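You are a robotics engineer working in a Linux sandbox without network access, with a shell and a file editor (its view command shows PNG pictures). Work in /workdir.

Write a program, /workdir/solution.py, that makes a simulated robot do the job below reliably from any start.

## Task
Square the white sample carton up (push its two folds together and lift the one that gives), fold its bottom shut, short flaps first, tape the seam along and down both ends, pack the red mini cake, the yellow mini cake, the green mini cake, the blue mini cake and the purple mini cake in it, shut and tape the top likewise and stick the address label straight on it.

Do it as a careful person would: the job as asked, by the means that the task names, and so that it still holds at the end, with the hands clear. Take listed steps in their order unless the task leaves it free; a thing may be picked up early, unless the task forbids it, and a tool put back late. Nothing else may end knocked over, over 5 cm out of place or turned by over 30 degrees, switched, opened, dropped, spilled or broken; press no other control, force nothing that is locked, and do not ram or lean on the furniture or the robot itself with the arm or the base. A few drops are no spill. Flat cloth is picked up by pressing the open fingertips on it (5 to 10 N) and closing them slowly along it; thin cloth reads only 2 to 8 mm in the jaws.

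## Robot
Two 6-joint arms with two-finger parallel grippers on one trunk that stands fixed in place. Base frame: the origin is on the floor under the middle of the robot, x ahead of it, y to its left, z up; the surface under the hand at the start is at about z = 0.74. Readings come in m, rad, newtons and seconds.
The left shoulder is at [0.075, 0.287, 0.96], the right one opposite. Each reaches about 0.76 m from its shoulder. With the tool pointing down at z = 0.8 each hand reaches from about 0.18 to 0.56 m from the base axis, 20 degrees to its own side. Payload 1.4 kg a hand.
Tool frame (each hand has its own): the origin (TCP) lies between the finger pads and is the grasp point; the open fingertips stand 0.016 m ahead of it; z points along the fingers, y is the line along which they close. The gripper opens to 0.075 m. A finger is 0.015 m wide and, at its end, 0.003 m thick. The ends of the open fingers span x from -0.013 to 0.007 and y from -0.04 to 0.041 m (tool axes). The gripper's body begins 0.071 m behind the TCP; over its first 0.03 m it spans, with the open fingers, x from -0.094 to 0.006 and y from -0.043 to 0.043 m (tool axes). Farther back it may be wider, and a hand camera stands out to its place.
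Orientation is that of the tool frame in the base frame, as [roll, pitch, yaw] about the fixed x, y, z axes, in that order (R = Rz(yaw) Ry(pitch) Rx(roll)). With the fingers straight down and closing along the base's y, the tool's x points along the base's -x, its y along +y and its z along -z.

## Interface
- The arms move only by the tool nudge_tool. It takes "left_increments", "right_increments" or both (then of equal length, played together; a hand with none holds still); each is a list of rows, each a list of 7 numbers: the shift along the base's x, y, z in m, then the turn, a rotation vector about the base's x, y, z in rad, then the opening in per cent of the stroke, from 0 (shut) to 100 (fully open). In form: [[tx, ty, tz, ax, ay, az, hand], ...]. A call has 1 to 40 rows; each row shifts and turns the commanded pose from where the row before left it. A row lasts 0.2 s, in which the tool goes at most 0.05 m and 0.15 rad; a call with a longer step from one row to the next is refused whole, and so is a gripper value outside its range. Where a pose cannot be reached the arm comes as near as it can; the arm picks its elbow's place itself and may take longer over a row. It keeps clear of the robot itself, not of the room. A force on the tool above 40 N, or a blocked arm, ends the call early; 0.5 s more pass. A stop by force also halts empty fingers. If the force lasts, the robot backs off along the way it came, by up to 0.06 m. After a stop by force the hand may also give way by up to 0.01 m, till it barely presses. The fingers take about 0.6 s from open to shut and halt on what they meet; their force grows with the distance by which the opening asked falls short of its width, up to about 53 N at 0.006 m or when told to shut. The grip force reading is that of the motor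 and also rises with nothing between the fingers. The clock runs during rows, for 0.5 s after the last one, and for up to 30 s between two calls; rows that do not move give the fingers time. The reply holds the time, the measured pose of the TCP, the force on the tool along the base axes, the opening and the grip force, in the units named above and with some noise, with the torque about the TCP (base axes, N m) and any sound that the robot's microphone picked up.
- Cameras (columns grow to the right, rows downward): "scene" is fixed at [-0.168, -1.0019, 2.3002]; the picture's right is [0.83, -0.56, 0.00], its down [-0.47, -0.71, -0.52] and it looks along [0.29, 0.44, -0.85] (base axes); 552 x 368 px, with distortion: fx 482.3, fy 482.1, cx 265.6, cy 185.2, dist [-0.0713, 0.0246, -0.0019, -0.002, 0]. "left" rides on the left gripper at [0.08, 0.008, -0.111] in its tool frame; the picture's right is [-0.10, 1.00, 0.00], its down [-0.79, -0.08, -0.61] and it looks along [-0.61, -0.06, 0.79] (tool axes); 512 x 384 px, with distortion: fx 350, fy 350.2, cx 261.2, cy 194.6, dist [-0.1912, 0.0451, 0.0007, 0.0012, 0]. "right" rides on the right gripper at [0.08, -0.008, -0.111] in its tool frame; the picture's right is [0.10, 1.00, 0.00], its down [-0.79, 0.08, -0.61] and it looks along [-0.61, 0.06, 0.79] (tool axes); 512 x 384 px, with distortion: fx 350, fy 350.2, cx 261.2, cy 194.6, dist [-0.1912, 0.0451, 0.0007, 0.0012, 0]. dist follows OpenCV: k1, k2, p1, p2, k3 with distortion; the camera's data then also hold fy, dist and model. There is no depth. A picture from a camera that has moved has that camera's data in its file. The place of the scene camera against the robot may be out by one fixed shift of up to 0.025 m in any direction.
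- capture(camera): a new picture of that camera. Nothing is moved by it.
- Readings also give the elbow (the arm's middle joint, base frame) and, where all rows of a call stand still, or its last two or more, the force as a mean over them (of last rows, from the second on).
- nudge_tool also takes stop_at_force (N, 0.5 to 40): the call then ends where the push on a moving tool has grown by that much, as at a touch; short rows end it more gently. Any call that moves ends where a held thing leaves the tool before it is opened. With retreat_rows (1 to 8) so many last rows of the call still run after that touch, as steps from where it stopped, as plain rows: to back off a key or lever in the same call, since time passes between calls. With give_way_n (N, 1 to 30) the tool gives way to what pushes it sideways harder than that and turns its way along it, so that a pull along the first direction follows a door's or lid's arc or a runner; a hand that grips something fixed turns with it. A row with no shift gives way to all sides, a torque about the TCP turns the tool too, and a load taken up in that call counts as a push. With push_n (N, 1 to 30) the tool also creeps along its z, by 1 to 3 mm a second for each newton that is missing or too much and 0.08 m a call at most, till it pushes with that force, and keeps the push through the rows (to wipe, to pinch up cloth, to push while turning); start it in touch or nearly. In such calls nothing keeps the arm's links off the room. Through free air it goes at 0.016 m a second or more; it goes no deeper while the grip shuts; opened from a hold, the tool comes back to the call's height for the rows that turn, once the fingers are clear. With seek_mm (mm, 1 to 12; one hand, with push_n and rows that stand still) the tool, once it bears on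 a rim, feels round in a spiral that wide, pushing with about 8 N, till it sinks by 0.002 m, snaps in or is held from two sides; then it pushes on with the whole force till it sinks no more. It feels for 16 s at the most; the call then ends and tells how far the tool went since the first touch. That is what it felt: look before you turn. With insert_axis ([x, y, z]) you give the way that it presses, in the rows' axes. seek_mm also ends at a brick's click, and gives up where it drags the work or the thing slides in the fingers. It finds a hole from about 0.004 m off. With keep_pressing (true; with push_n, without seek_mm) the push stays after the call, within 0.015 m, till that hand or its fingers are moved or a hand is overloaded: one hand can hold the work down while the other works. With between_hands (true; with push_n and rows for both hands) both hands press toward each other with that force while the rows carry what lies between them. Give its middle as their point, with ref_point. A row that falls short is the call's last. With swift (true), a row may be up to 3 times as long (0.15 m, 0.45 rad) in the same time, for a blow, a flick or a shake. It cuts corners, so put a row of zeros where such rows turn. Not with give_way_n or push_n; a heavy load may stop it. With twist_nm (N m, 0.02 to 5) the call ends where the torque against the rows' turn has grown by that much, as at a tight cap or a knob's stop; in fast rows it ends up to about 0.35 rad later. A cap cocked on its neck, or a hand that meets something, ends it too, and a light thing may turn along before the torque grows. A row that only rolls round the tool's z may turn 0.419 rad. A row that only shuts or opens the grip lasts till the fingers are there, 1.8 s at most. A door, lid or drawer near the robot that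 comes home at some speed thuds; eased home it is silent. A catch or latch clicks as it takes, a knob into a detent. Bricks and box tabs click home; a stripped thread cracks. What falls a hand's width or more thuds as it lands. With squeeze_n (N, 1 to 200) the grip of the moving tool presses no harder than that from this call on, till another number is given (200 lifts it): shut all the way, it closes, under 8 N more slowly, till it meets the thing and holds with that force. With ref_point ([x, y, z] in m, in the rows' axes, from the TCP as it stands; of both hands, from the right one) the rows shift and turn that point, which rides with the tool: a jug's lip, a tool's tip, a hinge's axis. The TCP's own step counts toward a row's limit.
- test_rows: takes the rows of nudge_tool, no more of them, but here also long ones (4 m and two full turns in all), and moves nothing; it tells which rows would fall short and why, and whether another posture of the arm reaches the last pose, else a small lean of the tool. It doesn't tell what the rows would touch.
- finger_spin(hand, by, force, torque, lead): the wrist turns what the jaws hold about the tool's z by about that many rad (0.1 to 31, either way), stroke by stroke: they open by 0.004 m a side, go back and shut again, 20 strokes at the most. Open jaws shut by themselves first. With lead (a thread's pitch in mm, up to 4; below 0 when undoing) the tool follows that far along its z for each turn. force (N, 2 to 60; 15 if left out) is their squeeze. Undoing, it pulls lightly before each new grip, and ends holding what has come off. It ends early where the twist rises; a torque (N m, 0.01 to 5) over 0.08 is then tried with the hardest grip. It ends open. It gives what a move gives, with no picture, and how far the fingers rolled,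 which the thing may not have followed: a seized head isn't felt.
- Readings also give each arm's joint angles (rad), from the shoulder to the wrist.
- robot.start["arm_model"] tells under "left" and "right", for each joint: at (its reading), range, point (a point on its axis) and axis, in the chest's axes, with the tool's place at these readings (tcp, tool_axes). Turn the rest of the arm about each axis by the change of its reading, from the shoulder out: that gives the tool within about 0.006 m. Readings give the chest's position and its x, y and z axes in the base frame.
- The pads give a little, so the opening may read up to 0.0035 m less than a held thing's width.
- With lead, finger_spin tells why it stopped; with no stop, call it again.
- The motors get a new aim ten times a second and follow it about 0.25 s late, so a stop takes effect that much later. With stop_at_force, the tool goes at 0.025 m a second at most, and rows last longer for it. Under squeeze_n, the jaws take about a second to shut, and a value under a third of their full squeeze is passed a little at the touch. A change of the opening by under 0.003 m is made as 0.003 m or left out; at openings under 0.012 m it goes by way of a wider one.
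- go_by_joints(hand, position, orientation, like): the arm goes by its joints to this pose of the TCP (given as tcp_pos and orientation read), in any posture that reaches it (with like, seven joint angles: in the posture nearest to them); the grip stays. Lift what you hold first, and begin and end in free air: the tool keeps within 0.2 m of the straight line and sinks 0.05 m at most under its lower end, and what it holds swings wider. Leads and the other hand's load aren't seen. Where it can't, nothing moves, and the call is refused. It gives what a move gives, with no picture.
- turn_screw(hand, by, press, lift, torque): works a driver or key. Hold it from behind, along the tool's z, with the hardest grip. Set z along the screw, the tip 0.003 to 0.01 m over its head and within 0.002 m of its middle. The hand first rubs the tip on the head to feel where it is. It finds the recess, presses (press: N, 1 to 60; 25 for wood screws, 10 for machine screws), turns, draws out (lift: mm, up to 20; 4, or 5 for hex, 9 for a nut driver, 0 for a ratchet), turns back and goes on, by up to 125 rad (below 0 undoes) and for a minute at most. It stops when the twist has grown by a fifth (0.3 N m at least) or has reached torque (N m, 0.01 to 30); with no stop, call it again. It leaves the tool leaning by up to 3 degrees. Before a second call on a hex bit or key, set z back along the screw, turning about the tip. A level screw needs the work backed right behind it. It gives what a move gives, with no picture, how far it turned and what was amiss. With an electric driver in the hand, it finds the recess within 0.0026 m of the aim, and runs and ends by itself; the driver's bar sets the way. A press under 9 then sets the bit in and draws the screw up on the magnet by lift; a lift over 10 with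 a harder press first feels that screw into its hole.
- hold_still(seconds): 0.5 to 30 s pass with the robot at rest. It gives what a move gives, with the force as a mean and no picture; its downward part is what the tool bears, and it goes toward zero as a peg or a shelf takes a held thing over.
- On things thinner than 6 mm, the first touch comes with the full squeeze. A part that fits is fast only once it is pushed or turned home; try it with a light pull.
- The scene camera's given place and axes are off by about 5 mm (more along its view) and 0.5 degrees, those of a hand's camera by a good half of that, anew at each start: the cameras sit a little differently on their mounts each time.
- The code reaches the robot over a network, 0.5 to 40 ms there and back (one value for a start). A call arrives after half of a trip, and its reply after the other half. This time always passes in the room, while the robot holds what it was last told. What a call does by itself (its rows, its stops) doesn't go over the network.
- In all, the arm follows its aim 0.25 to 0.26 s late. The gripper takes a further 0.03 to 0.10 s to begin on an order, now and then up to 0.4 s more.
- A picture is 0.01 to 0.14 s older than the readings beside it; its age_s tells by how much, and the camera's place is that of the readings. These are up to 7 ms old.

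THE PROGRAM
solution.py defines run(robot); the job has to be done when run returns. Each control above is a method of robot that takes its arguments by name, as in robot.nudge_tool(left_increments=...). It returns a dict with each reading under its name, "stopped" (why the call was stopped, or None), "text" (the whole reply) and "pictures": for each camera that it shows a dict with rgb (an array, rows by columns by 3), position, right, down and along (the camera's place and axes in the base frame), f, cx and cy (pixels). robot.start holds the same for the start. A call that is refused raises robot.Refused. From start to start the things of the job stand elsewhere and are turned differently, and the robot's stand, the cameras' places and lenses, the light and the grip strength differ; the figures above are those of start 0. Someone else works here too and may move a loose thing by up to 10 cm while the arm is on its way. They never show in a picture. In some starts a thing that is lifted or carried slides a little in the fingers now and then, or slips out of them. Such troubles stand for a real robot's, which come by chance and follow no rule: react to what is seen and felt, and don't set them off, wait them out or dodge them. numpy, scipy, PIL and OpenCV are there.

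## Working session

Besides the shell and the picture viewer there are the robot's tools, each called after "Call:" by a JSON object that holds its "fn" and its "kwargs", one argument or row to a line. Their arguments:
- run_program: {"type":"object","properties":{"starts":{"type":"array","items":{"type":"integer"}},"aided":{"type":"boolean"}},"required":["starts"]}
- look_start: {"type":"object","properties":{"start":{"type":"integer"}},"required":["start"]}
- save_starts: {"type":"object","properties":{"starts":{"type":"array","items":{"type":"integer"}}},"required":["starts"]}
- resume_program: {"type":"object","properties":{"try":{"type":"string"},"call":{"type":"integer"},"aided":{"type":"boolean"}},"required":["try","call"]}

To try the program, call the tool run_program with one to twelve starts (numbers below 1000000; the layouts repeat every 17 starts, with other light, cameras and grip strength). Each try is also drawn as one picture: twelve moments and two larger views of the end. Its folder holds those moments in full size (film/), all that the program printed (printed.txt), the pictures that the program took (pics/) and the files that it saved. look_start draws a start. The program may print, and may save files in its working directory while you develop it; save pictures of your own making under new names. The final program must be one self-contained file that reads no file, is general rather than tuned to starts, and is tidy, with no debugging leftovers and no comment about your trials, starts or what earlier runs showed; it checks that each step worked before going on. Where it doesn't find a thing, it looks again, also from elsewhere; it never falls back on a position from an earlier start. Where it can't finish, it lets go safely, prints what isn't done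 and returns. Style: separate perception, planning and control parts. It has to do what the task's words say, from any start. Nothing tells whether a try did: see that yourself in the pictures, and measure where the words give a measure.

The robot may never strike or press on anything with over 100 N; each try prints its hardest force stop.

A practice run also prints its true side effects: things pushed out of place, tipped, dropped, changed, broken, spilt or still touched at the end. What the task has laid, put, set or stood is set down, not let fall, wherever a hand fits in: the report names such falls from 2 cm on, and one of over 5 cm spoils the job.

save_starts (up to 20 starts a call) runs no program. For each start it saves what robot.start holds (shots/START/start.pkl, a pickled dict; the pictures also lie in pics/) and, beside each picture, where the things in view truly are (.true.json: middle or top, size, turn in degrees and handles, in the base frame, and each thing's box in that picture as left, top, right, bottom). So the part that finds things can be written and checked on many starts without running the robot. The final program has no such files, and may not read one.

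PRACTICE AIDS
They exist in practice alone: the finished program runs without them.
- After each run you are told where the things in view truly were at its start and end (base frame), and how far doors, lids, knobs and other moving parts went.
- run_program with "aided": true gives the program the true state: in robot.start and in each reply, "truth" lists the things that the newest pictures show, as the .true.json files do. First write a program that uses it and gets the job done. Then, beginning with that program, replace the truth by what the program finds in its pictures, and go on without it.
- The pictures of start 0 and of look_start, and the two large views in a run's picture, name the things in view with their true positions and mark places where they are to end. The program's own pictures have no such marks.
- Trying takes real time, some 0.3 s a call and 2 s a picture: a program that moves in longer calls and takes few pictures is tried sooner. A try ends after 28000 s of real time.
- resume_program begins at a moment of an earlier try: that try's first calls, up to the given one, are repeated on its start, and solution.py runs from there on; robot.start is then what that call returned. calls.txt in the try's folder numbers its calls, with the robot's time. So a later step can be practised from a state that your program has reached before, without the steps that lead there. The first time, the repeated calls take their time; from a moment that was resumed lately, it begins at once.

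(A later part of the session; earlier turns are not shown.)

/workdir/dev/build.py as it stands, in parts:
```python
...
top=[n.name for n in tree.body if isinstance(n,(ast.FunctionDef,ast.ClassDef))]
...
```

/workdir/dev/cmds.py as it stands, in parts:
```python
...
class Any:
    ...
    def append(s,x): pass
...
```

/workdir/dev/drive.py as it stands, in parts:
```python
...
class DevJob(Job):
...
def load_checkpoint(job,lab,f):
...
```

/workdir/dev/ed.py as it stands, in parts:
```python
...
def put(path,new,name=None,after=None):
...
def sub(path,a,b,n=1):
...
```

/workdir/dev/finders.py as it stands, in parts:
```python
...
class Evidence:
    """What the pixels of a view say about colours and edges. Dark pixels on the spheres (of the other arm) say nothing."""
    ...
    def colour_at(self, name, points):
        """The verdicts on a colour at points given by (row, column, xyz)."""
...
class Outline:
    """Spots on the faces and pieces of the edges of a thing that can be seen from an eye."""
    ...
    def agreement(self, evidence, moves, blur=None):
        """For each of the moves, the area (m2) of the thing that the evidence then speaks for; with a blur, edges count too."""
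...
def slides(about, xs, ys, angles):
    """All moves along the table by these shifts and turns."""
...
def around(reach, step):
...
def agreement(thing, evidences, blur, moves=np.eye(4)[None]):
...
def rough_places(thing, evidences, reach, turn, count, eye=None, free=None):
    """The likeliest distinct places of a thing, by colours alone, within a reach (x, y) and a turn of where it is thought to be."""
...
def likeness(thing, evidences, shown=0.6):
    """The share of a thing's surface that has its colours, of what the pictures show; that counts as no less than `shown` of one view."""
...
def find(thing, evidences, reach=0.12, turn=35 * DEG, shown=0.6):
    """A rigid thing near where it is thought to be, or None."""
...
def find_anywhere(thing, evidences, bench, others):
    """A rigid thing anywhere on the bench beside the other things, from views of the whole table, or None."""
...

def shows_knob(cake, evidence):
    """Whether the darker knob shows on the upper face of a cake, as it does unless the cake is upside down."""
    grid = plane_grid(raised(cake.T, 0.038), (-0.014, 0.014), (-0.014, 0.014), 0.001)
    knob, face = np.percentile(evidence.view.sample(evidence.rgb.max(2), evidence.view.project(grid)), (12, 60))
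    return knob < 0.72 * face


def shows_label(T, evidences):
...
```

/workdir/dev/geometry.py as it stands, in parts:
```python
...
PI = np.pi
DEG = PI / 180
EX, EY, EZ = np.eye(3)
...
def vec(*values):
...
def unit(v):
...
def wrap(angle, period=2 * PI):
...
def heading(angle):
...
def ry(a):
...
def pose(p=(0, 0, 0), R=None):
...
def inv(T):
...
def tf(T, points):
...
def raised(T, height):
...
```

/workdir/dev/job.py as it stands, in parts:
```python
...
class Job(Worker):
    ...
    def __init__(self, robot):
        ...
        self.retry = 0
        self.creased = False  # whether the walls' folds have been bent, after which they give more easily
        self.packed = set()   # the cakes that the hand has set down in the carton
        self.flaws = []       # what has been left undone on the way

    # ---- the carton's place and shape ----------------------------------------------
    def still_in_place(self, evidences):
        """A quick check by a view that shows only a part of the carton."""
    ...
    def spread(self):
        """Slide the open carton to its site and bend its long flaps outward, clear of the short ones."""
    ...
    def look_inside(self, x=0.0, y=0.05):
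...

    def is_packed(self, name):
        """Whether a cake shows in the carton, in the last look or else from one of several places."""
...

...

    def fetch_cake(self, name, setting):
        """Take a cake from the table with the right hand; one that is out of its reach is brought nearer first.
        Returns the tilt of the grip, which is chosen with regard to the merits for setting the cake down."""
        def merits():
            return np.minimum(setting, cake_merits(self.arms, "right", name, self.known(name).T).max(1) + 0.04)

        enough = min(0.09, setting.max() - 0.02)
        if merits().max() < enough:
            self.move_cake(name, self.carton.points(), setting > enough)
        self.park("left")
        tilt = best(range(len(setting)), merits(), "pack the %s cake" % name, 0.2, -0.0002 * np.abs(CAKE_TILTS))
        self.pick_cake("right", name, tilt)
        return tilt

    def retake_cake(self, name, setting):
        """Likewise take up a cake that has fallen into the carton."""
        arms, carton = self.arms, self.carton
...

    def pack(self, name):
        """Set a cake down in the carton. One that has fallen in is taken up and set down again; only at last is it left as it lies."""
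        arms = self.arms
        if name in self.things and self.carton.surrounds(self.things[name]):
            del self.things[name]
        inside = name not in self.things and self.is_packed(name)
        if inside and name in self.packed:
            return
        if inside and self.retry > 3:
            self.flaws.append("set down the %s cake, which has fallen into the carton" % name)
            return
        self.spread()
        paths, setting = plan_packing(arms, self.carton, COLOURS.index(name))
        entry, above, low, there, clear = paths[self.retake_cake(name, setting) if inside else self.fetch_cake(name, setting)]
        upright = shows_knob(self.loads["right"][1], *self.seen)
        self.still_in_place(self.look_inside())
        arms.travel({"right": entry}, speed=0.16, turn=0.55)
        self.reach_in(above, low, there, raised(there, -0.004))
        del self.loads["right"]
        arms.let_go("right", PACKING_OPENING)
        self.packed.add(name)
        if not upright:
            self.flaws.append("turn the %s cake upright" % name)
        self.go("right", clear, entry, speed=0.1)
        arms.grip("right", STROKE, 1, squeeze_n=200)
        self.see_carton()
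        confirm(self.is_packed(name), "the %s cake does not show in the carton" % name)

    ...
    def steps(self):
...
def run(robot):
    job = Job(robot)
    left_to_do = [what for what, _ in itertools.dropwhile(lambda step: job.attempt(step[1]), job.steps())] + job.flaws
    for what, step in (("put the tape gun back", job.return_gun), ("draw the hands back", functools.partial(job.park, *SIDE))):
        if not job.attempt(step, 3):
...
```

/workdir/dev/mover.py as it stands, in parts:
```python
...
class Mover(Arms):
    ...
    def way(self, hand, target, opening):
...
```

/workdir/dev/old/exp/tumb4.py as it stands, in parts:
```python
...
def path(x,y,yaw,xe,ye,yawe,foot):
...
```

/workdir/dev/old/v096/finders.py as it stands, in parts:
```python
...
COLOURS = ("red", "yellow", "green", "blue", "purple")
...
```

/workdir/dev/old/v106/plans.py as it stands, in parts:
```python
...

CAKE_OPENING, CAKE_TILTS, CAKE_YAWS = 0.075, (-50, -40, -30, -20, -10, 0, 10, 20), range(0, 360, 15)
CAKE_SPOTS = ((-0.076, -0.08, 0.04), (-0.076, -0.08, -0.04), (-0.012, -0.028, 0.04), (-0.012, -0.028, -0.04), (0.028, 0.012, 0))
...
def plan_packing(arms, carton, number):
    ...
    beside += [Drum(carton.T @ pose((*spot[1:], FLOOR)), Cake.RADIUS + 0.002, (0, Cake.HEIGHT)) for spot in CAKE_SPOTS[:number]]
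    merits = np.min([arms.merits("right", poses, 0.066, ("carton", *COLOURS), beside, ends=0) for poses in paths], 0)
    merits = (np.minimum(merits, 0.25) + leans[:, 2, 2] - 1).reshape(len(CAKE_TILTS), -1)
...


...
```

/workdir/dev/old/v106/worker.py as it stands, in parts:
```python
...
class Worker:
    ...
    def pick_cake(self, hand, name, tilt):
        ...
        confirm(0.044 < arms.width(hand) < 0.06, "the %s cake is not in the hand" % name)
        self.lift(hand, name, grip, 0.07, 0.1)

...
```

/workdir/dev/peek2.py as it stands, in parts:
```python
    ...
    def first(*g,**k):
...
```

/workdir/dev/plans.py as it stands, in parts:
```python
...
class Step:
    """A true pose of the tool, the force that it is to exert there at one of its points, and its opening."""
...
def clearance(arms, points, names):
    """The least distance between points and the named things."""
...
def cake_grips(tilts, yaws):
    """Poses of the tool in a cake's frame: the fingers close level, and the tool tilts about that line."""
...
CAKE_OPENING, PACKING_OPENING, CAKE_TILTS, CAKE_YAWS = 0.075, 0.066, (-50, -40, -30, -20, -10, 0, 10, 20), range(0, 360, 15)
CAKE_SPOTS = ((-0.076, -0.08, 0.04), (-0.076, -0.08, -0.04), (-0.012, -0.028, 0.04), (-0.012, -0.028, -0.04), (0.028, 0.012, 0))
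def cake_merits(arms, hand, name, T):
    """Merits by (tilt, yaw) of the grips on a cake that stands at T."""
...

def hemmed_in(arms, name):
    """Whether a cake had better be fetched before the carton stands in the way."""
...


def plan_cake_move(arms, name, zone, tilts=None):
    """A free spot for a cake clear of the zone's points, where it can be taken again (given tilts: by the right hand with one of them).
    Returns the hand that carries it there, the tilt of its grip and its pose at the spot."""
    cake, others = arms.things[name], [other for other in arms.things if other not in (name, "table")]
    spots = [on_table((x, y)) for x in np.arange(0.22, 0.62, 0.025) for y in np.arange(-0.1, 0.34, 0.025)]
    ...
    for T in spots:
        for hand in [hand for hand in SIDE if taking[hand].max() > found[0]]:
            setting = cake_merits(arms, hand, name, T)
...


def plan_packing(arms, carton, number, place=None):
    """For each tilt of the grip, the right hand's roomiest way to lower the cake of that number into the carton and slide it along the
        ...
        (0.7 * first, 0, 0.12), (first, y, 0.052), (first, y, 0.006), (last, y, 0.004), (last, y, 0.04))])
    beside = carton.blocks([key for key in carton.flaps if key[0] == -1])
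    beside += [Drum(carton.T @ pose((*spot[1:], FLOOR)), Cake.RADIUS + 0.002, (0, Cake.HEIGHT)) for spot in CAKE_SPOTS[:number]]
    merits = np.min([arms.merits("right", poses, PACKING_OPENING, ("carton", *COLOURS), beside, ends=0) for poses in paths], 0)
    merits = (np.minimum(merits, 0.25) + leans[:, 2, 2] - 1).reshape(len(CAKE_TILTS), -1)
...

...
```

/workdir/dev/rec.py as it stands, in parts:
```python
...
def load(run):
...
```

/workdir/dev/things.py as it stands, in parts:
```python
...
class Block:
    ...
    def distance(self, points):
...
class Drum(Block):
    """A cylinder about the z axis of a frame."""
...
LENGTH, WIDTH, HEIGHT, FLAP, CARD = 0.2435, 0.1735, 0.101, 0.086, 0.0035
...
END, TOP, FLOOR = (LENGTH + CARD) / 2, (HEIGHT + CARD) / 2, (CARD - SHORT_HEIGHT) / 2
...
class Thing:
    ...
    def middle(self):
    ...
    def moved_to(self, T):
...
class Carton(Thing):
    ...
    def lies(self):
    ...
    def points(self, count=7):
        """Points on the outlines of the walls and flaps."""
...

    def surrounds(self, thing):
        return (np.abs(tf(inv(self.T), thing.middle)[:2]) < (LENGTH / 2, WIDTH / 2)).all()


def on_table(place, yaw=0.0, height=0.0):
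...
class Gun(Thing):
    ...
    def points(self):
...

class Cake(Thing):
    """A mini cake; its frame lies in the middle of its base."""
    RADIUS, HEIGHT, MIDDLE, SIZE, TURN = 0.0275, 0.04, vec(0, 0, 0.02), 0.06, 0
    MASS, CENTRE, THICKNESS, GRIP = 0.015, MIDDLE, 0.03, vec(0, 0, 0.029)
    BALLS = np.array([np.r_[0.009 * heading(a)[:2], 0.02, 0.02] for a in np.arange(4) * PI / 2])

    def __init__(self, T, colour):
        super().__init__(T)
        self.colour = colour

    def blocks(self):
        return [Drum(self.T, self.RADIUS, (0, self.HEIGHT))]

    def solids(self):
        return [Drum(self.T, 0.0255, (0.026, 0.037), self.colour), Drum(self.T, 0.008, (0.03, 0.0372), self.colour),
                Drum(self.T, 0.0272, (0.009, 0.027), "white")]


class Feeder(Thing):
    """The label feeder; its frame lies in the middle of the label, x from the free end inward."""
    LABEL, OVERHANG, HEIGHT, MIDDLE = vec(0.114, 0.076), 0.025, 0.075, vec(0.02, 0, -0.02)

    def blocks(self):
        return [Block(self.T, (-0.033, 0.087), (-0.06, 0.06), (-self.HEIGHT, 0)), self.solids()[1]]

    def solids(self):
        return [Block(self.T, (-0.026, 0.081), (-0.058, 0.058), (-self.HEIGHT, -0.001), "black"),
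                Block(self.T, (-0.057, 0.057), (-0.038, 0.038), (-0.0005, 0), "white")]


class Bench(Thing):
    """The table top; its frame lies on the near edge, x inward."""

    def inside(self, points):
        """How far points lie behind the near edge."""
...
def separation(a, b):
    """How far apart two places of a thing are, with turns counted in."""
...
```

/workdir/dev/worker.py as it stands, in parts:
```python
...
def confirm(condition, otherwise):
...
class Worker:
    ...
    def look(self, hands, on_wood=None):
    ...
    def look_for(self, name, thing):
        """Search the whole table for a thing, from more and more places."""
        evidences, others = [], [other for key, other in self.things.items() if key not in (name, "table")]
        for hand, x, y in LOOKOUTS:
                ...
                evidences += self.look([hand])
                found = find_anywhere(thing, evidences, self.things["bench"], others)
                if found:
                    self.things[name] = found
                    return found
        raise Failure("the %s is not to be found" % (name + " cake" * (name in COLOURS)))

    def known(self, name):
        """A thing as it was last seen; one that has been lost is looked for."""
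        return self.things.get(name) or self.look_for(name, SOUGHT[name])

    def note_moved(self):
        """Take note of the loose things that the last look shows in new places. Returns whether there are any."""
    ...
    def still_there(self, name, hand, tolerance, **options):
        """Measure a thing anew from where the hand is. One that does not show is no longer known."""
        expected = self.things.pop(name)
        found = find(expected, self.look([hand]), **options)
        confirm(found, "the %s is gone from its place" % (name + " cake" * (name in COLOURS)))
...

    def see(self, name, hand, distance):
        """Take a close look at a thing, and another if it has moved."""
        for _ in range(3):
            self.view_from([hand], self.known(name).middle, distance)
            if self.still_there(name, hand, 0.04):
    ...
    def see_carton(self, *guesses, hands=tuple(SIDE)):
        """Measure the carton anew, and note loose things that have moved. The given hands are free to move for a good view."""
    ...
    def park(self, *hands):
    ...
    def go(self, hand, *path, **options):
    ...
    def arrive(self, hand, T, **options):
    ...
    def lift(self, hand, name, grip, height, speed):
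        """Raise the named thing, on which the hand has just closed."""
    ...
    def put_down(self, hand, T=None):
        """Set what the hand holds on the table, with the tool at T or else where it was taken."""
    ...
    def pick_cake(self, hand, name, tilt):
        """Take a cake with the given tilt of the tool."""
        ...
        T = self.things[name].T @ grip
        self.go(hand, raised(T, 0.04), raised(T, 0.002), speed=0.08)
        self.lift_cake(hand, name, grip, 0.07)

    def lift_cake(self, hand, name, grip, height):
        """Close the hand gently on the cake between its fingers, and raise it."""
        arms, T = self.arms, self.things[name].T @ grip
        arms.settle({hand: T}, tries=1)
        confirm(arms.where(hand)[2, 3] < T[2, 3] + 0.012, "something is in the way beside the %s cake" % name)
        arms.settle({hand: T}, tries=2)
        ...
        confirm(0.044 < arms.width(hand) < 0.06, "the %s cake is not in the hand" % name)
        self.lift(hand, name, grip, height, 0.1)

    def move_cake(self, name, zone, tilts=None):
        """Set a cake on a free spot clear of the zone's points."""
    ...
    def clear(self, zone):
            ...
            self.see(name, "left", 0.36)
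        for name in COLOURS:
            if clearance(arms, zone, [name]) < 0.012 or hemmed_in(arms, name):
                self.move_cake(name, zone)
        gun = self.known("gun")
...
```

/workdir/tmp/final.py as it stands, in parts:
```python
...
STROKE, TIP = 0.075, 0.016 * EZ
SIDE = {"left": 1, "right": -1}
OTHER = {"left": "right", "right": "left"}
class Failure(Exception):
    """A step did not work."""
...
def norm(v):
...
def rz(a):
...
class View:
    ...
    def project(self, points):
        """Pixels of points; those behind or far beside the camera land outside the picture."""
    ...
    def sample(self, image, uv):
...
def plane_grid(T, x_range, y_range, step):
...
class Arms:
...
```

View /workdir/tmp/s1.png

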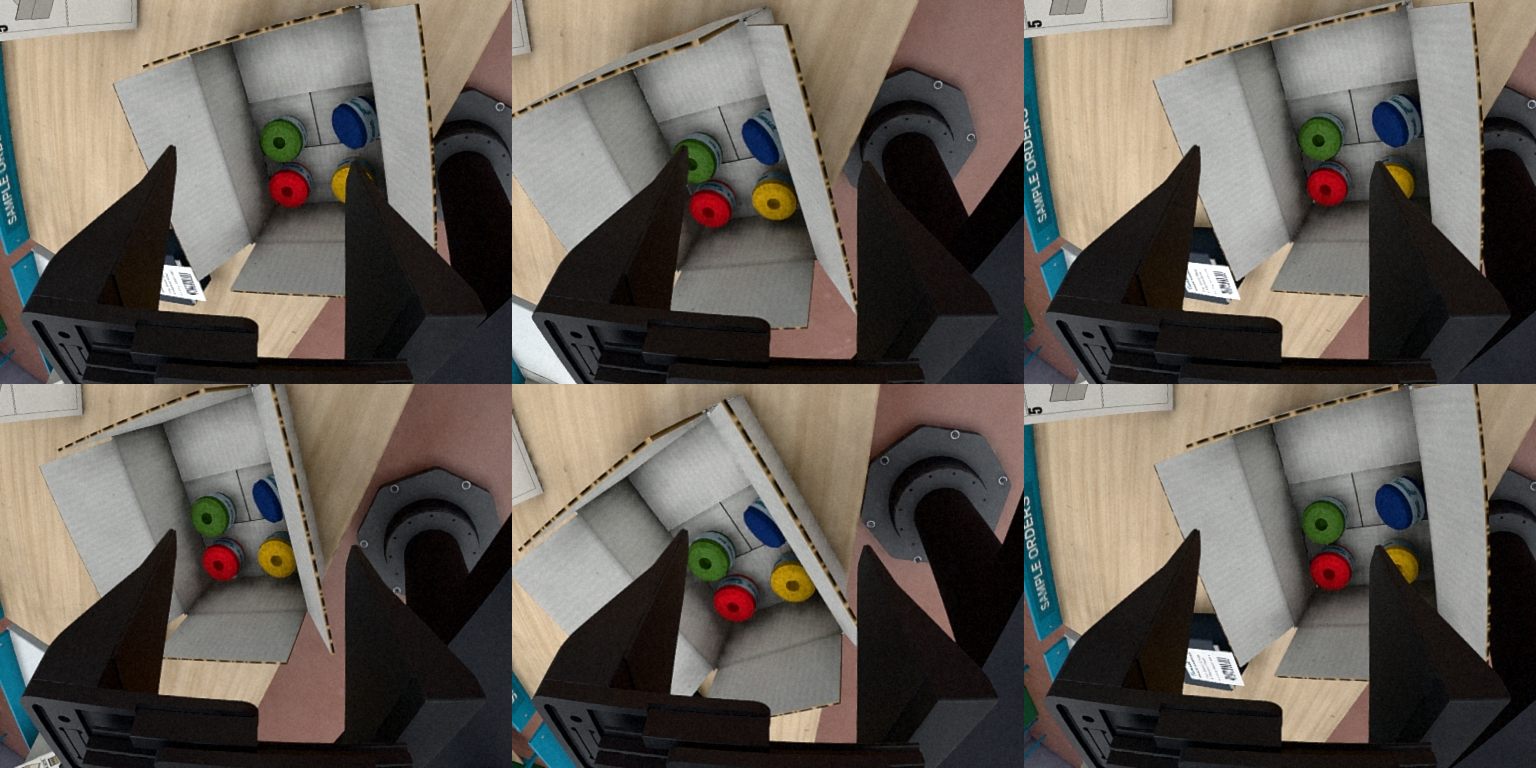

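```bash
cd /workdir/dev; for m in things finders plans worker job; do cp $m.py /tmp/$m.retake.py; cp old/v106/$m.py .; done; grep -n "still_there\|shown=\|separation(" finders.py worker.py job.py | cut -c1-170; grep -n "^def separation" -A6 things.py; grep -n "^def wrap\|^def azimuth\|^def raised\|^def clearance" -A4 geometry.py plans.py search.py planning.py
cat > /tmp/e2.py <<'EOF'
from ed import *
put('things.py','''
    def surrounds(self, thing):
        return (np.abs(tf(inv(self.T), thing.middle)) < vec(LENGTH, WIDTH, HEIGHT) / 2).all()
''',after='points')
put('things.py','''
class Cake(Thing):
    """A mini cake; its frame lies in the middle of its base. One that has tipped over has its y axis level."""
    RADIUS, HEIGHT, MIDDLE, SIZE = 0.0275, 0.04, vec(0, 0, 0.02), 0.06
    MASS, CENTRE, THICKNESS = 0.015, MIDDLE, 0.03
    BALLS = np.array([np.r_[0.009 * heading(a)[:2], 0.02, 0.02] for a in np.arange(4) * PI / 2])

    def __init__(self, foot, colour, tilt=0):
        """The cake that rests on the origin of a level frame, tilted about its y axis (degrees)."""
        self.colour, self.tilt = colour, tilt
        self.rise, self.TURN = (self.RADIUS, PI) if tilt % 180 else (self.MIDDLE[2], 0)
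        super().__init__(foot @ pose(self.rise * EZ, ry(tilt * DEG)) @ pose(-self.MIDDLE))

    @property
    def foot(self):
        return pose(self.middle - self.rise * EZ, self.T[:3, :3] @ ry(-self.tilt * DEG))

    def tilted(self, tilt):
        return Cake(self.foot, self.colour, tilt)

    def facing(self, direction):
        """The cake as it is or turned end for end, so that its top faces that way."""
        return self if self.T[:3, 2] @ direction > 0 else self.tilted(wrap(self.tilt + 180, 360))

    def blocks(self):
        return [Drum(self.T, self.RADIUS, (0, self.HEIGHT))]

    def solids(self):
        base = [Drum(self.T, 0.0255, (0.001, 0.01), self.colour)] if self.tilt else []
        return [Drum(self.T, 0.0255, (0.026, 0.037), self.colour), Drum(self.T, 0.008, (0.03, 0.0372), self.colour),
                Drum(self.T, 0.0272, (0.009, 0.027), "white")] + base
''')
put('finders.py','''
def shows_knob(cake, evidence):
    """Whether the darker knob shows where the cake is thought to have its top."""
    grid = plane_grid(cake.T @ pose(0.038 * EZ), (-0.014, 0.014), (-0.014, 0.014), 0.001)
    knob, face = np.percentile(evidence.view.sample(evidence.rgb.max(2), evidence.view.project(grid)), (12, 60))
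    return knob < 0.72 * face
''',after='find')
put('finders.py','''
def find_cake(cake, evidences):
    """A cake near where it is thought to be, however it rests there, or None. The first view has to be a close one."""
    fits = [find(cake.tilted(tilt), evidences, turn=PI) for tilt in (0, 45, 90)]
    if not any(fits):
        return None
    fit = max(filter(None, fits), key=lambda fit: agreement(fit, evidences, 1.2))
    sight = unit(evidences[0].view.eye - fit.middle)
    if abs(fit.T[:3, 2] @ sight) < 0.5:
        return fit.facing(cake.T[:3, 2] + 0.1 * EZ)
    return fit.facing(sight if shows_knob(fit.facing(sight), evidences[0]) else -sight)
''',after='shows_knob')
EOF
./py /tmp/e2.py
cat > x12.py <<'EOF'
from drive import *
def evid(f):
    d=pickle.load(open(f,'rb')); D=os.path.dirname(f); P=PAL.get(D) or PAL.setdefault(D,pickle.load(open(sorted(glob.glob(D+'/ck_*'))[0],'rb'))['job']['palettes'])
    return d,[Evidence(v,P[v.hand]) for v in d['views']]
PAL={}
def fits(c,ev):
    fs=[find(c.tilted(t),ev,turn=PI) for t in (0,45,90)]
    return fs,[f and round(1e3*float(agreement(f,ev,1.2)[0]),2) for f in fs]
if __name__=='__main__':
    for f in sorted(glob.glob('/workdir/runs/114*/see_*_inside.pkl'))[:6]:
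        d,ev=evid(f); ct=d['expected']; c=Cake(raised(ct.T,FLOOR),'blue'); fs,a=fits(c,ev); x=find_cake(c,ev)
        print(a,x and (x.tilt,tf(inv(ct.T),x.middle),ct.T[:3,:3].T@x.T[:3,2],'%.2f'%likeness(x,ev)))
    R=[];t0=time.time()
    for f in sorted(glob.glob('/workdir/runs/0[89]*/see_*_cake.pkl'))[::int(sys.argv[1])]:
        d,ev=evid(f); c=Cake(d['expected'].T,d['expected'].colour)
        if c.colour not in d['things']: continue
        fs,a=fits(c,ev); R.append((max(x or 0 for x in a[1:])/(a[0] or 1e-3),f[14:],a))
    R.sort(); print(len(R),time.time()-t0,np.percentile([r[0] for r in R],(50,90,97))); print(*R[-6:],sep='\n')
EOF
./py x12.py 8
```

```text
finders.py:152:        if separation(last, thing) < 1.9 * step:
finders.py:176:def likeness(thing, evidences, shown=0.6):
finders.py:184:def find(thing, evidences, reach=0.12, turn=35 * DEG, shown=0.6):
finders.py:277:        found = find(thing, views, shown=0.8) if views else None
finders.py:278:        if found and separation(found, thing) > 0.02:
worker.py:102:    def still_there(self, name, hand, tolerance, **options):
worker.py:108:        return separation(found, expected) < tolerance
worker.py:114:            if self.still_there(name, hand, 0.04):
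worker.py:220:            if self.still_there(name, hand, 0.015) and not self.note_moved():
worker.py:272:            self.move_gun(places, [-separation(place, self.gun_home or gun) for place in places], True)
worker.py:277:        if home and separation(self.known("gun"), home) > 0.02:
worker.py:280:            confirm(separation(self.see("gun", "right", 0.36), home) < 0.05, "the tape gun is not back in its place")
worker.py:294:            self.move_gun(places, [0.2 * (gun_merits(arms, place, TAPING_GRIP[None])[0] > 0.06) - separation(place, gun) for place in places])
job.py:67:            elif separation(self.see_carton(), flat) < 0.02:
job.py:477:            if separation(self.see_carton(hands=["right"]), carton) < 0.02:
319:def separation(a, b):
320-    """How far apart two places of a thing are, with turns counted in."""
321-    return norm(a.middle - b.middle) + 0.1 * norm(difference(a.T, b.T)[3:])
322-
323-
324-def stands_at(thing, site, distance, angle):
325-    off = difference(thing.T, site)
geometry.py:45:def wrap(angle, period=2 * PI):
geometry.py-46-    return (angle + period / 2) % period - period / 2
geometry.py-47-
geometry.py-48-
geometry.py-49-def heading(angle):
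--
geometry.py:53:def azimuth(v):
geometry.py-54-    return float(np.arctan2(v[1], v[0]))
geometry.py-55-
geometry.py-56-
geometry.py-57-def rx(a):
--
geometry.py:115:def raised(T, height):
geometry.py-116-    return shifted(T, height * EZ)
geometry.py-117-
geometry.py-118-
geometry.py-119-def drawn_back(T, distance):
--
plans.py:61:def clearance(arms, points, names):
plans.py-62-    """The least distance between points and the named things."""
plans.py-63-    return min(block.distance(points).min() for name in names for block in arms.things[name].blocks())
plans.py-64-
plans.py-65-
[4.57, None, 4.17] (0, array([-0.001, -0.055, -0.025]), array([-0.,  0.,  1.]), '0.61')
[None, 5.32, 5.05] (45, array([-0.002, -0.06 , -0.018]), array([0.093, 0.701, 0.707]), '0.69')
[4.7, 5.06, 3.82] (45, array([-0.003, -0.04 , -0.018]), array([ 0.159, -0.689,  0.707]), '0.74')
[None, 6.03, 5.39] (45, array([-0.002, -0.057, -0.018]), array([0.128, 0.695, 0.707]), '0.73')
[None, 4.88, 4.94] (-90.0, array([-0.011, -0.031, -0.018]), array([-0.383,  0.924,  0.   ]), '0.71')
[None, None, 3.5] (-90.0, array([-0.016, -0.034, -0.018]), array([-0.604,  0.797,  0.   ]), '0.69')
71 13.149410963058472 [0.499 0.73  0.798]
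(0.7386018237082067, '083_start222/see_517_cake.pkl', [6.58, 1.45, 4.86])
(0.7443729903536977, '089_start328/see_531_cake.pkl', [6.22, None, 4.63])
(0.7577981651376147, '088_start307/see_063_cake.pkl', [5.45, None, 4.13])
(0.8022727272727271, '087_start295/see_054_cake.pkl', [8.8, 7.06, 2.96])
(0.8172413793103449, '085_start267/see_083_cake.pkl', [5.8, 0.75, 4.74])
(0.9307568438003221, '088_start309/see_474_cake.pkl', [6.21, None, 5.78])
```

```bash
cd /workdir/dev; cat > /tmp/e3.py <<'EOF'
from ed import *
put('finders.py','''
def shows_knob(cake, evidence):
    """Whether the darker knob shows where the cake is thought to have its top."""
    grid = plane_grid(cake.T @ pose(0.038 * EZ), (-0.014, 0.014), (-0.014, 0.014), 0.001)
    shades = evidence.view.sample(evidence.rgb.max(2), evidence.view.project(grid))
    return 2 * (0.72 * shades > np.percentile(shades, 12))[evidence.colour_at(cake.colour, grid) > 0].sum() > 0.5 * shades.size
''')
put('finders.py','''
def attitude_fit(cake, evidence):
    """How much of the cake's colour in a view its coloured parts can cover in this attitude, and the cake where they do."""
    outline, moves = Outline(cake, evidence.view.eye, count=44), slides(cake.middle, around(0.024, 0.002), around(0.024, 0.002), [0])
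    outline.spots.pop("white", None)
    scores = outline.agreement(evidence, moves)
    return scores.max(), cake.moved_to(moves[scores.argmax()] @ cake.T)
''',after='shows_knob')
put('finders.py','''
def find_cake(cake, evidence):
    """A cake near where it is thought to be, however it rests there, or None."""
    foot = rough_places(cake.tilted(0), [evidence], (0.12, 0.12), 0, 1)[0].foot
    fits = [attitude_fit(Cake(foot @ pose(R=rz(yaw * DEG)), cake.colour, tilt), evidence)
            for tilt, turn in ((0, 1), (45, 360), (90, 180)) for yaw in range(0, turn, 15)]
    fit = max(fits, key=lambda fit: fit[0])[1]
    find_cake.s = [round(1e3*max(s for s,c in fits if c.tilt==t),2) for t in (0,45,90)]
    sight = unit(evidence.view.eye - fit.middle)
    if abs(fit.T[:3, 2] @ sight) < 0.5:
        return fit.facing(cake.T[:3, 2] + 0.1 * EZ)
    return fit.facing(sight if shows_knob(fit.facing(sight), evidence) else -sight)
''')
EOF
./py /tmp/e3.py
cat > x14.py <<'EOF'
from x12 import *
for f in sorted(glob.glob('/workdir/runs/114*/see_*_inside.pkl'))[:6]:
    d,ev=evid(f); ct=d['expected']
    for col in ('blue','green'):
        c=Cake(raised(ct.T,FLOOR),col); x=find_cake(c,ev[0])
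        print(col,find_cake.s,x and (x.tilt,tf(inv(ct.T),x.middle),ct.T[:3,:3].T@x.T[:3,2],'%.2f'%likeness(x,ev)))
R=[];t0=time.time()
for f in sorted(glob.glob('/workdir/runs/0[89]*/see_*_cake.pkl'))[::int(sys.argv[1])]:
    d,ev=evid(f); c=Cake(d['expected'].T,d['expected'].colour)
    if c.colour not in d['things']: continue
    x=find_cake(c,ev[0]); a=find_cake.s; u=find(c,ev); R.append((round(max(a[1:])/a[0],2),f[14:],a,x.tilt,round(likeness(u,ev),2),shows_knob(u,ev[0])))
R.sort(); print(len(R),time.time()-t0,np.percentile([r[0] for r in R],(50,90,97)),'like',np.percentile([r[4] for r in R],(0,5,50)),sum(r[5] for r in R),sum(r[3]==0 for r in R)); print(*R[-6:],sep='\n')
EOF
./py x14.py 8
```

```text
blue [np.float32(0.72), np.float32(1.09), np.float32(0.43)] (-135.0, array([-0.001, -0.054, -0.018]), array([ 0.183, -0.683, -0.707]), '0.47')
green [np.float32(2.15), np.float32(2.15), np.float32(1.02)] (45, array([-0.014,  0.042, -0.018]), array([ 0.5  , -0.5  ,  0.707]), '0.83')
blue [np.float32(0.25), np.float32(0.65), np.float32(0.52)] (45, array([-0.001, -0.054, -0.018]), array([-0.183,  0.683,  0.707]), '0.60')
green [np.float32(1.12), np.float32(1.1), np.float32(0.98)] (0, array([-0.009,  0.035, -0.025]), array([-0.,  0.,  1.]), '0.81')
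blue [np.float32(0.79), np.float32(1.19), np.float32(0.41)] (-135.0, array([-0.002, -0.053, -0.018]), array([ 0.183, -0.683, -0.707]), '0.50')
green [np.float32(2.15), np.float32(2.12), np.float32(1.04)] (0, array([-0.011,  0.04 , -0.025]), array([-0.,  0.,  1.]), '0.92')
blue [np.float32(0.08), np.float32(0.55), np.float32(0.55)] (90, array([-0.01 , -0.031, -0.018]), array([-0.259,  0.966,  0.   ]), '0.77')
green [np.float32(2.04), np.float32(1.96), np.float32(1.14)] (0, array([-0.01 ,  0.037, -0.025]), array([-0.,  0.,  1.]), '0.83')
blue [np.float32(-0.05), np.float32(0.43), np.float32(0.32)] (45, array([ 0.001, -0.055, -0.018]), array([-0.183,  0.683,  0.707]), '0.76')
green [np.float32(1.86), np.float32(1.73), np.float32(1.39)] (0, array([-0.009,  0.035, -0.025]), array([-0.,  0.,  1.]), '0.84')
blue [np.float32(0.81), np.float32(1.22), np.float32(0.37)] (-135.0, array([-0.002, -0.053, -0.018]), array([ 0.183, -0.683, -0.707]), '0.52')
green [np.float32(2.12), np.float32(2.12), np.float32(1.01)] (0, array([-0.009,  0.039, -0.025]), array([-0.,  0.,  1.]), '0.94')
71 27.421876192092896 [0.92  0.95  0.969] like [0.78 0.87 0.93] 71 71
(np.float32(0.96), '083_start201/see_387_cake.pkl', [np.float32(2.33), np.float32(2.23), np.float32(1.04)], 0, (0.95), np.True_)
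(np.float32(0.96), '085_start257/see_552_cake.pkl', [np.float32(2.36), np.float32(2.26), np.float32(1.03)], 0, (0.93), np.True_)
(np.float32(0.96), '087_start295/see_054_cake.pkl', [np.float32(2.28), np.float32(2.2), np.float32(1.01)], 0, (0.88), np.True_)
(np.float32(0.97), '086_start257/see_054_cake.pkl', [np.float32(2.19), np.float32(2.13), np.float32(0.95)], 0, (0.92), np.True_)
(np.float32(0.98), '082_start163/see_054_cake.pkl', [np.float32(2.22), np.float32(2.17), np.float32(0.95)], 0, (0.93), np.True_)
(np.float32(0.98), '089_start335/see_054_cake.pkl', [np.float32(2.26), np.float32(2.21), np.float32(0.97)], 0, (0.94), np.True_)
```

```bash
cd /workdir/dev; cat > x15.py <<'EOF'
from drive import *
def load(ck):
    class S: start=pickle.load(open(ck,'rb'))['reading']
    job=DevJob(S)
    class L: pass
    load_checkpoint(job,L,ck)
    for k in COLOURS:
        if k in job.things and not hasattr(job.things[k],'tilt'): job.things[k]=Cake(job.things[k].T,k)
    return job
if __name__=='__main__':
  for ck in ['/workdir/runs/114_start5007/ck_055_blue.pkl']+[sorted(glob.glob('/workdir/runs/096_start%d/ck_*_red.pkl'%s))[0] for s in (354,355,356,357)]:
    job=load(ck); arms=job.arms; TT=np.arange(-50,41,10); grips=cake_grips(TT,CAKE_YAWS).reshape(len(TT),-1,4,4); name='blue'
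    others=[o for o in arms.things if o not in (name,'table')]
    spots=[on_table((x, y)) for x in np.arange(0.22, 0.62, 0.05) for y in np.arange(-0.6, 0.34, 0.05)]
    spots=[T for T in spots if arms.things["bench"].inside(T[:3, 3]) > 0.05 and clearance(arms, T[:3, 3] + np.outer((0.02, 0.075), EZ), others) > Cake.RADIUS + 0.022]
    t0=time.time()
    for hand in SIDE:
        R=[]
        for T in spots:
            m=arms.merits(hand,[pose(r*EZ)@T@grips for r in (.008,.06,.12)],.066,(name,),ends=0).min(0)
            R.append((round(m.min(0).max(),2),T[:2,3].round(2).tolist(),15*m.min(0).argmax()))
        R.sort(reverse=True); print(ck[14:],hand,len(spots),sum(r[0]>.05 for r in R),R[:3],'%.1f'%(time.time()-t0))
EOF
./py x15.py
```

```text
114_start5007/ck_055_blue.pkl left 41 10 [((0.21), [0.42, 0.25], (75)), ((0.21), [0.37, 0.3], (75)), ((0.21), [0.37, 0.25], (60))] 0.7
114_start5007/ck_055_blue.pkl right 41 2 [((0.11), [0.37, -0.55], (45)), ((0.08), [0.37, -0.5], (45)), ((0.02), [0.42, -0.5], (60))] 1.3
096_start354/ck_358_red.pkl left 24 4 [((0.16), [0.37, 0.3], (75)), ((0.16), [0.37, 0.25], (75)), ((0.12), [0.42, 0.25], (75))] 0.4
096_start354/ck_358_red.pkl right 24 1 [((0.07), [0.47, -0.5], (60)), ((-0.13), [0.47, -0.45], (240)), ((-0.22), [0.52, -0.45], (255))] 0.7
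096_start355/ck_358_red.pkl left 56 1 [((0.06), [0.42, 0.3], (75)), ((0.03), [0.27, 0.2], (300)), ((-0.01), [0.32, 0.15], (240))] 0.7
096_start355/ck_358_red.pkl right 56 9 [((0.21), [0.27, -0.55], (30)), ((0.2), [0.32, -0.6], (225)), ((0.18), [0.27, -0.6], (30))] 2.2
096_start356/ck_381_red.pkl left 23 0 [((-0.04), [0.42, 0.3], (285)), ((-0.16), [0.52, 0.15], (255)), ((-0.39), [0.57, 0.3], (90))] 0.2
096_start356/ck_381_red.pkl right 23 3 [((0.11), [0.37, -0.55], (45)), ((0.09), [0.37, -0.6], (45)), ((0.07), [0.42, -0.5], (240))] 0.6
096_start357/ck_442_red.pkl left 67 7 [((0.2), [0.42, 0.15], (60)), ((0.15), [0.47, 0.3], (270)), ((0.15), [0.42, 0.3], (285))] 1.0
096_start357/ck_442_red.pkl right 67 7 [((0.21), [0.22, -0.55], (225)), ((0.17), [0.27, -0.55], (225)), ((0.12), [0.27, -0.5], (240))] 2.8
```

```bash
cd /workdir/dev; cat > /tmp/e4.py <<'EOF'
from ed import *
put('finders.py','''
def shows_knob(cake, evidence):
    """Whether the darker knob shows where the cake is thought to have its top."""
    grid = plane_grid(cake.T @ pose(0.038 * EZ), (-0.014, 0.014), (-0.014, 0.014), 0.001)
    shades = evidence.view.sample(evidence.rgb.max(2), evidence.view.project(grid))
    return ((evidence.colour_at(cake.colour, grid) > 0) & (0.72 * shades > np.percentile(shades, 12))).mean() > 0.25
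''')
put('finders.py','''
def attitude_fit(cake, evidence):
    """How much of the cake's colour in a view it can account for in this attitude, and the cake at the place where it does.
    One that leans on something looks much like one that stands, and is less likely."""
    outline, moves = Outline(cake, evidence.view.eye, count=44), slides(cake.middle, around(0.024, 0.002), around(0.024, 0.002), [0])
    outline.spots.pop("white", None)
    areas = outline.agreement(evidence, moves) * (0.82 if cake.tilt % 90 else 1)
    return areas.max(), cake.moved_to(moves[areas.argmax()] @ cake.T)
''')
put('finders.py','''
def find_cake(cake, evidences):
    """A cake near where it is thought to be, however it rests there, or None. The first view has to be a close one."""
    close, foot = evidences[0], rough_places(cake.tilted(0), evidences, (0.12, 0.12), 0, 1)[0].foot
    area, found = max((attitude_fit(Cake(foot @ pose(R=rz(yaw * DEG)), cake.colour, tilt), close)
                       for tilt, turn in ((0, 1), (45, 360), (90, 180)) for yaw in range(0, turn, 15)), key=lambda fit: fit[0])
    found = found if found.tilt else find(cake.tilted(0), evidences)
    if not found or area < 0.0003:
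        return None
    sight = unit(close.view.eye - found.middle)
    if abs(found.T[:3, 2] @ sight) < 0.5:
        return found.facing(cake.T[:3, 2] + 0.1 * EZ)
    return found.facing(sight if shows_knob(found.facing(sight), close) else -sight)
''')
put('plans.py','''
def free_spots(arms, name, zone, rightmost=-0.1):
    """Spots on the table for a cake, clear of the zone's points and of the other things; the handiest come first."""
    cake, others = arms.things[name], [other for other in arms.things if other not in (name, "table")]
    spots = [on_table((x, y)) for x in np.arange(0.22, 0.62, 0.025) for y in np.arange(rightmost, 0.34, 0.025)]
    spots = [T for T in spots if arms.things["bench"].inside(T[:3, 3]) > 0.05 and cake.moved_to(T).blocks()[0].distance(zone).min() > 0.03
             and clearance(arms, T[:3, 3] + np.outer((0.02, 0.075), EZ), others) > Cake.RADIUS + 0.022]
    return sorted(spots, key=lambda T: norm(T[:2, 3] - (0.33, -0.1)) + 0.3 * norm(T[:3, 3] - cake.T[:3, 3]))
''',after='hemmed_in')
s=open('plans.py').read()
a=s.index('    cake, others = arms.things[name]',s.index('def plan_cake_move')); b=s.index('        for hand in [hand for hand in SIDE if taking')
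s=s[:a]+'''    taking, found = {hand: cake_merits(arms, hand, name, arms.things[name].T).max(1) for hand in SIDE}, (-9,)
    for T in free_spots(arms, name, zone):
'''+s[b:]
open('plans.py','w').write(s)
put('plans.py','''
def packed_cakes(carton, count):
    return [Drum(carton.T @ pose((*spot[1:], FLOOR)), Cake.RADIUS + 0.002, (0, Cake.HEIGHT)) for spot in CAKE_SPOTS[:count]]
''',after='plan_cake_move')
put('plans.py','''
def plan_righting(arms, name, zone):
    """How a hand takes a fallen cake across its level diameter and sets it on a free spot, upright or else as nearly so as it can rest.
    Returns the hand, its grip, its pose at the spot and the cake as it rests there."""
    def merits(hand, foot, beside=()):
        return arms.merits(hand, [raised(foot, rise) @ grips for rise in (0.008, 0.06, 0.12)], PACKING_OPENING, (name,), beside, ends=0).min(0)

    cake, carton, grips = arms.things[name], arms.things["carton"], cake_grips(TURNING_TILTS, CAKE_YAWS)
    tilts, yaws = np.array(list(itertools.product(TURNING_TILTS, CAKE_YAWS))).T
    turned = wrap((np.where(yaws < 180, cake.tilt, -cake.tilt) - tilts)[:, None] + tilts, 360)  # by the grips for taking and for setting
    rests = 90 * np.round(turned / 90)
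    sound = ((yaws % 180 == 0) | (cake.tilt % 180 == 0))[:, None] & (np.abs(turned - rests) <= np.where(rests % 180, 5, 25))
    liking = np.where(sound & (np.abs(rests) < 180 + carton.surrounds(cake)), -0.001 * np.abs(rests) - 0.002 * np.abs(turned - rests), -np.inf)
    opposed = (yaws[:, None] % 180 == yaws % 180) & (grips[:, :2, 2] @ grips[:, :2, 2].T < -0.3 * np.abs(np.sin(tilts * DEG))[:, None])
    beside = packed_cakes(carton, COLOURS.index(name) * carton.surrounds(cake))
    taking, choices = {hand: merits(hand, cake.foot, beside) for hand in SIDE}, []
    for T in free_spots(arms, name, zone, -0.6)[::2]:
        setting = {hand: merits(hand, T) for hand in SIDE}
        retaking = np.where(opposed, np.maximum(*setting.values()), -1).max(1)
        for hand in SIDE:
            table = np.minimum(np.minimum(taking[hand][:, None], setting[hand]), np.where(rests % 180, retaking, 1))
            worth = np.minimum(table, 0.1) + 4 * np.minimum(table, 0) + liking - 0.1 * norm(T[:3, 3] - cake.middle)
            i, j = np.unravel_index(worth.argmax(), worth.shape)
            resting = Cake(T @ pose(R=rz(yaws[j] * DEG)), name, rests[i, j])
            choices.append((worth[i, j], table[i, j], (hand, inv(cake.T) @ cake.foot @ grips[i], T @ grips[j], resting)))
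    _, merit, plan = max(choices, key=lambda choice: choice[0])
    require(merit, "stand the %s cake up again" % name)
    return plan
''',after='packed_cakes')
sub('plans.py','''    beside = carton.blocks([key for key in carton.flaps if key[0] == -1])
    beside += [Drum(carton.T @ pose((*spot[1:], FLOOR)), Cake.RADIUS + 0.002, (0, Cake.HEIGHT)) for spot in CAKE_SPOTS[:number]]
''','''    beside = carton.blocks([key for key in carton.flaps if key[0] == -1]) + packed_cakes(carton, number)
''')
sub('plans.py','CAKE_OPENING, CAKE_TILTS, CAKE_YAWS = 0.075, (-50, -40, -30, -20, -10, 0, 10, 20), range(0, 360, 15)',
 'CAKE_OPENING, PACKING_OPENING = 0.075, 0.066\nCAKE_TILTS, TURNING_TILTS, CAKE_YAWS = range(-50, 21, 10), range(-50, 41, 10), range(0, 360, 15)')
sub('plans.py','poses, 0.066, ("carton"','poses, PACKING_OPENING, ("carton"')
sub('worker.py','''                found = find_anywhere(thing, evidences, self.things["bench"], others)
                if found:
                    self.things[name] = found
                    return found
        raise Failure("the %s is not to be found" % (name + " cake" * (name in COLOURS)))
''','''                found = find_anywhere(thing, evidences, self.things["bench"], others)
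            if found:
                break
        if not found and name in COLOURS:
            found = find_anywhere(thing.tilted(90), evidences, self.things["bench"], others)
        confirm(found, "the %s is not to be found" % (name + " cake" * (name in COLOURS)))
        self.things[name] = found
        return found
''')
sub('worker.py','''from more and more places."""
        evidences, others = [], [''','''from more and more places. A cake may lie on its side."""
        found, evidences, others = None, [], [''')
sub('worker.py','def still_there(self, name, hand, tolerance, **options):','def still_there(self, name, hand, tolerance):')
sub('worker.py','found = find(expected, self.look([hand]), **options)','found = (find_cake if name in COLOURS else find)(expected, self.look([hand]))')
sub('worker.py','def see(self, name, hand, distance):','def see(self, name, hand, distance, sight=None):')
sub('worker.py','self.known(name).middle, distance)','self.known(name).middle, distance, sight)')
put('worker.py','''
    def reach_down(self, hand, above, *path):
        """Lower a hand along an exact path."""
        self.arrive(hand, above, speed=0.1)
        self.arms.bias[hand] = (self.arms.aimed(hand) - above)[:3, 3]
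        self.arms.track([{hand: [Step(T)]} for T in path], speed=0.06)
''',after='arrive')
sub('worker.py','''            if self.still_there(name, hand, 0.015) and not self.note_moved():
''','''            unmoved = self.still_there(name, hand, 0.015)
            confirm(not self.things[name].tilt, "the %s cake has tipped over" % name)
            if unmoved and not self.note_moved():
''')
sub('worker.py','''        self.go(hand, raised(T, 0.04), raised(T, 0.002), speed=0.08)
        arms.settle({hand: T}, tries=1)
''','''        self.go(hand, raised(T, 0.04), raised(T, 0.002), speed=0.08)
        self.lift_cake(hand, name, grip, 0.07)

    def lift_cake(self, hand, name, grip, height):
        """Close the hand gently on the cake between its fingers, and raise it."""
        arms, T = self.arms, self.things[name].T @ grip
        arms.settle({hand: T}, tries=1)
''')
sub('worker.py','self.lift(hand, name, grip, 0.07, 0.1)','self.lift(hand, name, grip, height, 0.1)')
put('worker.py','''
    def stand_cake(self, name, zone):
        """Stand a cake that has tipped over or fallen into the carton upright on the table again, by up to a quarter turn at a time."""
        for _ in range(5):
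            cake = self.known(name)
            if not cake.tilt and not self.carton.surrounds(cake):
                return
            self.see(name, "left" if cake.middle[1] > -0.05 else "right", 0.36, -EZ)
            hand, grip, there, resting = plan_righting(self.arms, name, zone)
            self.park(OTHER[hand])
            self.arms.travel({hand: raised(self.things[name].T @ grip, 0.12)}, PACKING_OPENING)
            if self.still_there(name, hand, 0.035):
                self.reach_down(hand, *[raised(self.things[name].T @ grip, height) for height in (0.05, 0.03, 0.002)])
                self.lift_cake(hand, name, grip, 0.12)
                self.loads[hand] = name, resting, inv(resting.T) @ there
                self.put_down(hand)
        raise Failure("the %s cake does not come to stand upright" % name)
''',after='move_cake')
sub('worker.py','''        for name in COLOURS:
            if clearance(arms, zone, [name]) < 0.012 or''','''        for name in COLOURS:
            self.stand_cake(name, zone)
            if clearance(arms, zone, [name]) < 0.012 or''')
sub('job.py','''after which they give more easily
''','''after which they give more easily
        self.packed = set()   # the cakes that the hand has set down in the carton
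        self.flaws = []       # what has been left undone on the way
''')
put('job.py','''
    def fetch_cake(self, name, setting):
        """Take a cake from the table with the right hand; one that is out of its reach is brought nearer first.
        Returns the tilt of the grip, which is chosen with regard to the merits for setting the cake down."""
        def merits():
            return np.minimum(setting, cake_merits(self.arms, "right", name, self.things[name].T).max(1) + 0.04)

        self.stand_cake(name, self.carton.points())
        enough = min(0.09, setting.max() - 0.02)
        if merits().max() < enough:
            self.move_cake(name, self.carton.points(), setting > enough)
        self.park("left")
        tilt = best(range(len(setting)), merits(), "pack the %s cake" % name, 0.2, -0.0002 * np.abs(CAKE_TILTS))
        self.pick_cake("right", name, tilt)
        return tilt
''',after='is_packed')
put('job.py','''
    def pack(self, name):
        """Set a cake down in the carton. One that has fallen in is taken out and packed anew; only at last is it left as it lies."""
        arms = self.arms
        if name not in self.things and self.is_packed(name):
            if name in self.packed:
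                return
            self.things[name] = Cake(raised(self.carton.T, FLOOR), name)
        if self.retry > 3 and self.carton.surrounds(self.known(name)):
            del self.things[name]
            self.flaws.append("set down the %s cake, which has fallen into the carton" % name)
            return
        self.spread()
        paths, setting = plan_packing(arms, self.carton, COLOURS.index(name))
        entry, above, low, there, clear = paths[self.fetch_cake(name, setting)]
        self.still_in_place(self.look_inside())
        arms.travel({"right": entry}, speed=0.16, turn=0.55)
        self.reach_down("right", above, low, there, raised(there, -0.004))
        del self.loads["right"]
        arms.let_go("right", PACKING_OPENING)
        self.packed.add(name)
        self.go("right", clear, entry, speed=0.1)
        arms.grip("right", STROKE, 1, squeeze_n=200)
        self.see_carton()
        confirm(self.is_packed(name), "the %s cake does not show in the carton" % name)
''')
sub('job.py','job.steps())]\n','job.steps())] + job.flaws\n')
EOF
./py /tmp/e4.py; ./py build.py
cat > x16.py <<'EOF'
from x12 import *
from x15 import load
job=load('/workdir/runs/114_start5007/ck_055_blue.pkl'); arms=job.arms
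for f in sorted(glob.glob('/workdir/runs/114*/see_*_inside.pkl'))[:6]:
    d,ev=evid(f); ct=d['expected']
    print([(x.tilt if x else None) for col in COLOURS for x in [find_cake(Cake(raised(ct.T,FLOOR),col),ev)]])
job.things['blue']=find_cake(Cake(raised(ct.T,FLOOR),'blue'),ev)
def chain(job,name):
    for k in range(3):
        c=job.things[name]
        if not c.tilt and not job.carton.surrounds(c): break
        t0=time.time()
        try: hand,grip,there,rest=plan_righting(job.arms,name,job.carton.points())
        except Failure as e: print('  ',e); break
        T=c.T@grip; print('  ',c.tilt,hand,'a %.0f b %.0f'%(np.arcsin(T[2,0])/DEG,np.arcsin(there[2,0])/DEG),rest.middle,rest.tilt,'axis',(there@inv(grip))[:3,2],rest.T[:3,2],'%.1fs'%(time.time()-t0)); job.things[name]=rest
chain(job,'blue')
for s in (354,355,356):
    job=load(sorted(glob.glob('/workdir/runs/096_start%d/ck_*_red.pkl'%s))[0])
    for name,t in (('red',180),('green',90)): job.things[name]=job.things[name].tilted(t); print(s,name,job.things[name].middle); chain(job,name)
EOF
./py x16.py
cat > x17.py <<'EOF'
from x12 import *
n=bad=0
for f in sorted(glob.glob('/workdir/runs/0[89]*/see_*_cake.pkl'))[int(sys.argv[1])::2]:
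    d,ev=evid(f); c=Cake(d['expected'].T,d['expected'].colour); u=find(c,ev); x=find_cake(c,ev); n+=1
    if (u is None)!=(x is None) or (u and separation(u,x)>1e-6): bad+=1; print(f,u and u.middle,x and (x.tilt,x.middle))
print(n,bad)
EOF
(./py x17.py 0 > /tmp/a0.txt; ./py x17.py 1 > /tmp/a1.txt) > /dev/null 2>&1 &
```

```text
unused: []
twice: set() lines 3142 longest 161
[0, None, 0, -135.0, None]
[0, 0, 0, 45, None]
[0, None, 0, -135.0, None]
[0, 0, 0, 90, None]
[0, 0, 0, 45, None]
[0, None, 0, -135.0, None]
   there is no room or reach to stand the blue cake up again
354 red [0.448 0.067 0.76 ]
   180 left a 40 b -50 [0.42  0.075 0.767] 90.0 axis [ 0.707  0.707 -0.   ] [0.707 0.707 0.   ] 1.7s
   90.0 left a 20 b -50 [0.42 0.05 0.76] 0.0 axis [ 0.342 -0.     0.94 ] [0. 0. 1.] 1.7s
354 green [0.388 0.171 0.767]
   90 left a -50 b -50 [0.42  0.175 0.767] 90.0 axis [0.707 0.707 0.   ] [0.707 0.707 0.   ] 1.5s
   90.0 left a 20 b -50 [0.42  0.175 0.76 ] 0.0 axis [ 0.342 -0.     0.94 ] [0. 0. 1.] 1.5s
355 red [0.33  0.265 0.76 ]
   180 left a -50 b 40 [0.32  0.275 0.767] -90.0 axis [-0.5   -0.866 -0.   ] [-0.5   -0.866  0.   ] 5.1s
   -90.0 left a 40 b -50 [0.345 0.275 0.76 ] 0.0 axis [0. 0. 1.] [0. 0. 1.] 5.1s
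355 green [0.228 0.128 0.767]
   90 left a 30 b -50 [0.27  0.125 0.76 ] 0.0 axis [-0.    -0.174  0.985] [0. 0. 1.] 5.2s
356 red [0.454 0.11  0.76 ]
   180 left a -50 b 40 [0.42  0.3   0.767] -90.0 axis [-0.259 -0.966 -0.   ] [-0.259 -0.966  0.   ] 1.8s
   -90.0 left a -40 b 40 [0.395 0.275 0.76 ] -0.0 axis [-0.045 -0.168  0.985] [0. 0. 1.] 1.6s
356 green [0.48  0.243 0.767]
   90 left a -50 b -50 [0.495 0.25  0.767] 90.0 axis [0.259 0.966 0.   ] [0.259 0.966 0.   ] 1.8s
   90.0 left a 30 b -50 [0.495 0.225 0.76 ] 0.0 axis [0.174 0.    0.985] [0. 0. 1.] 1.7s
```

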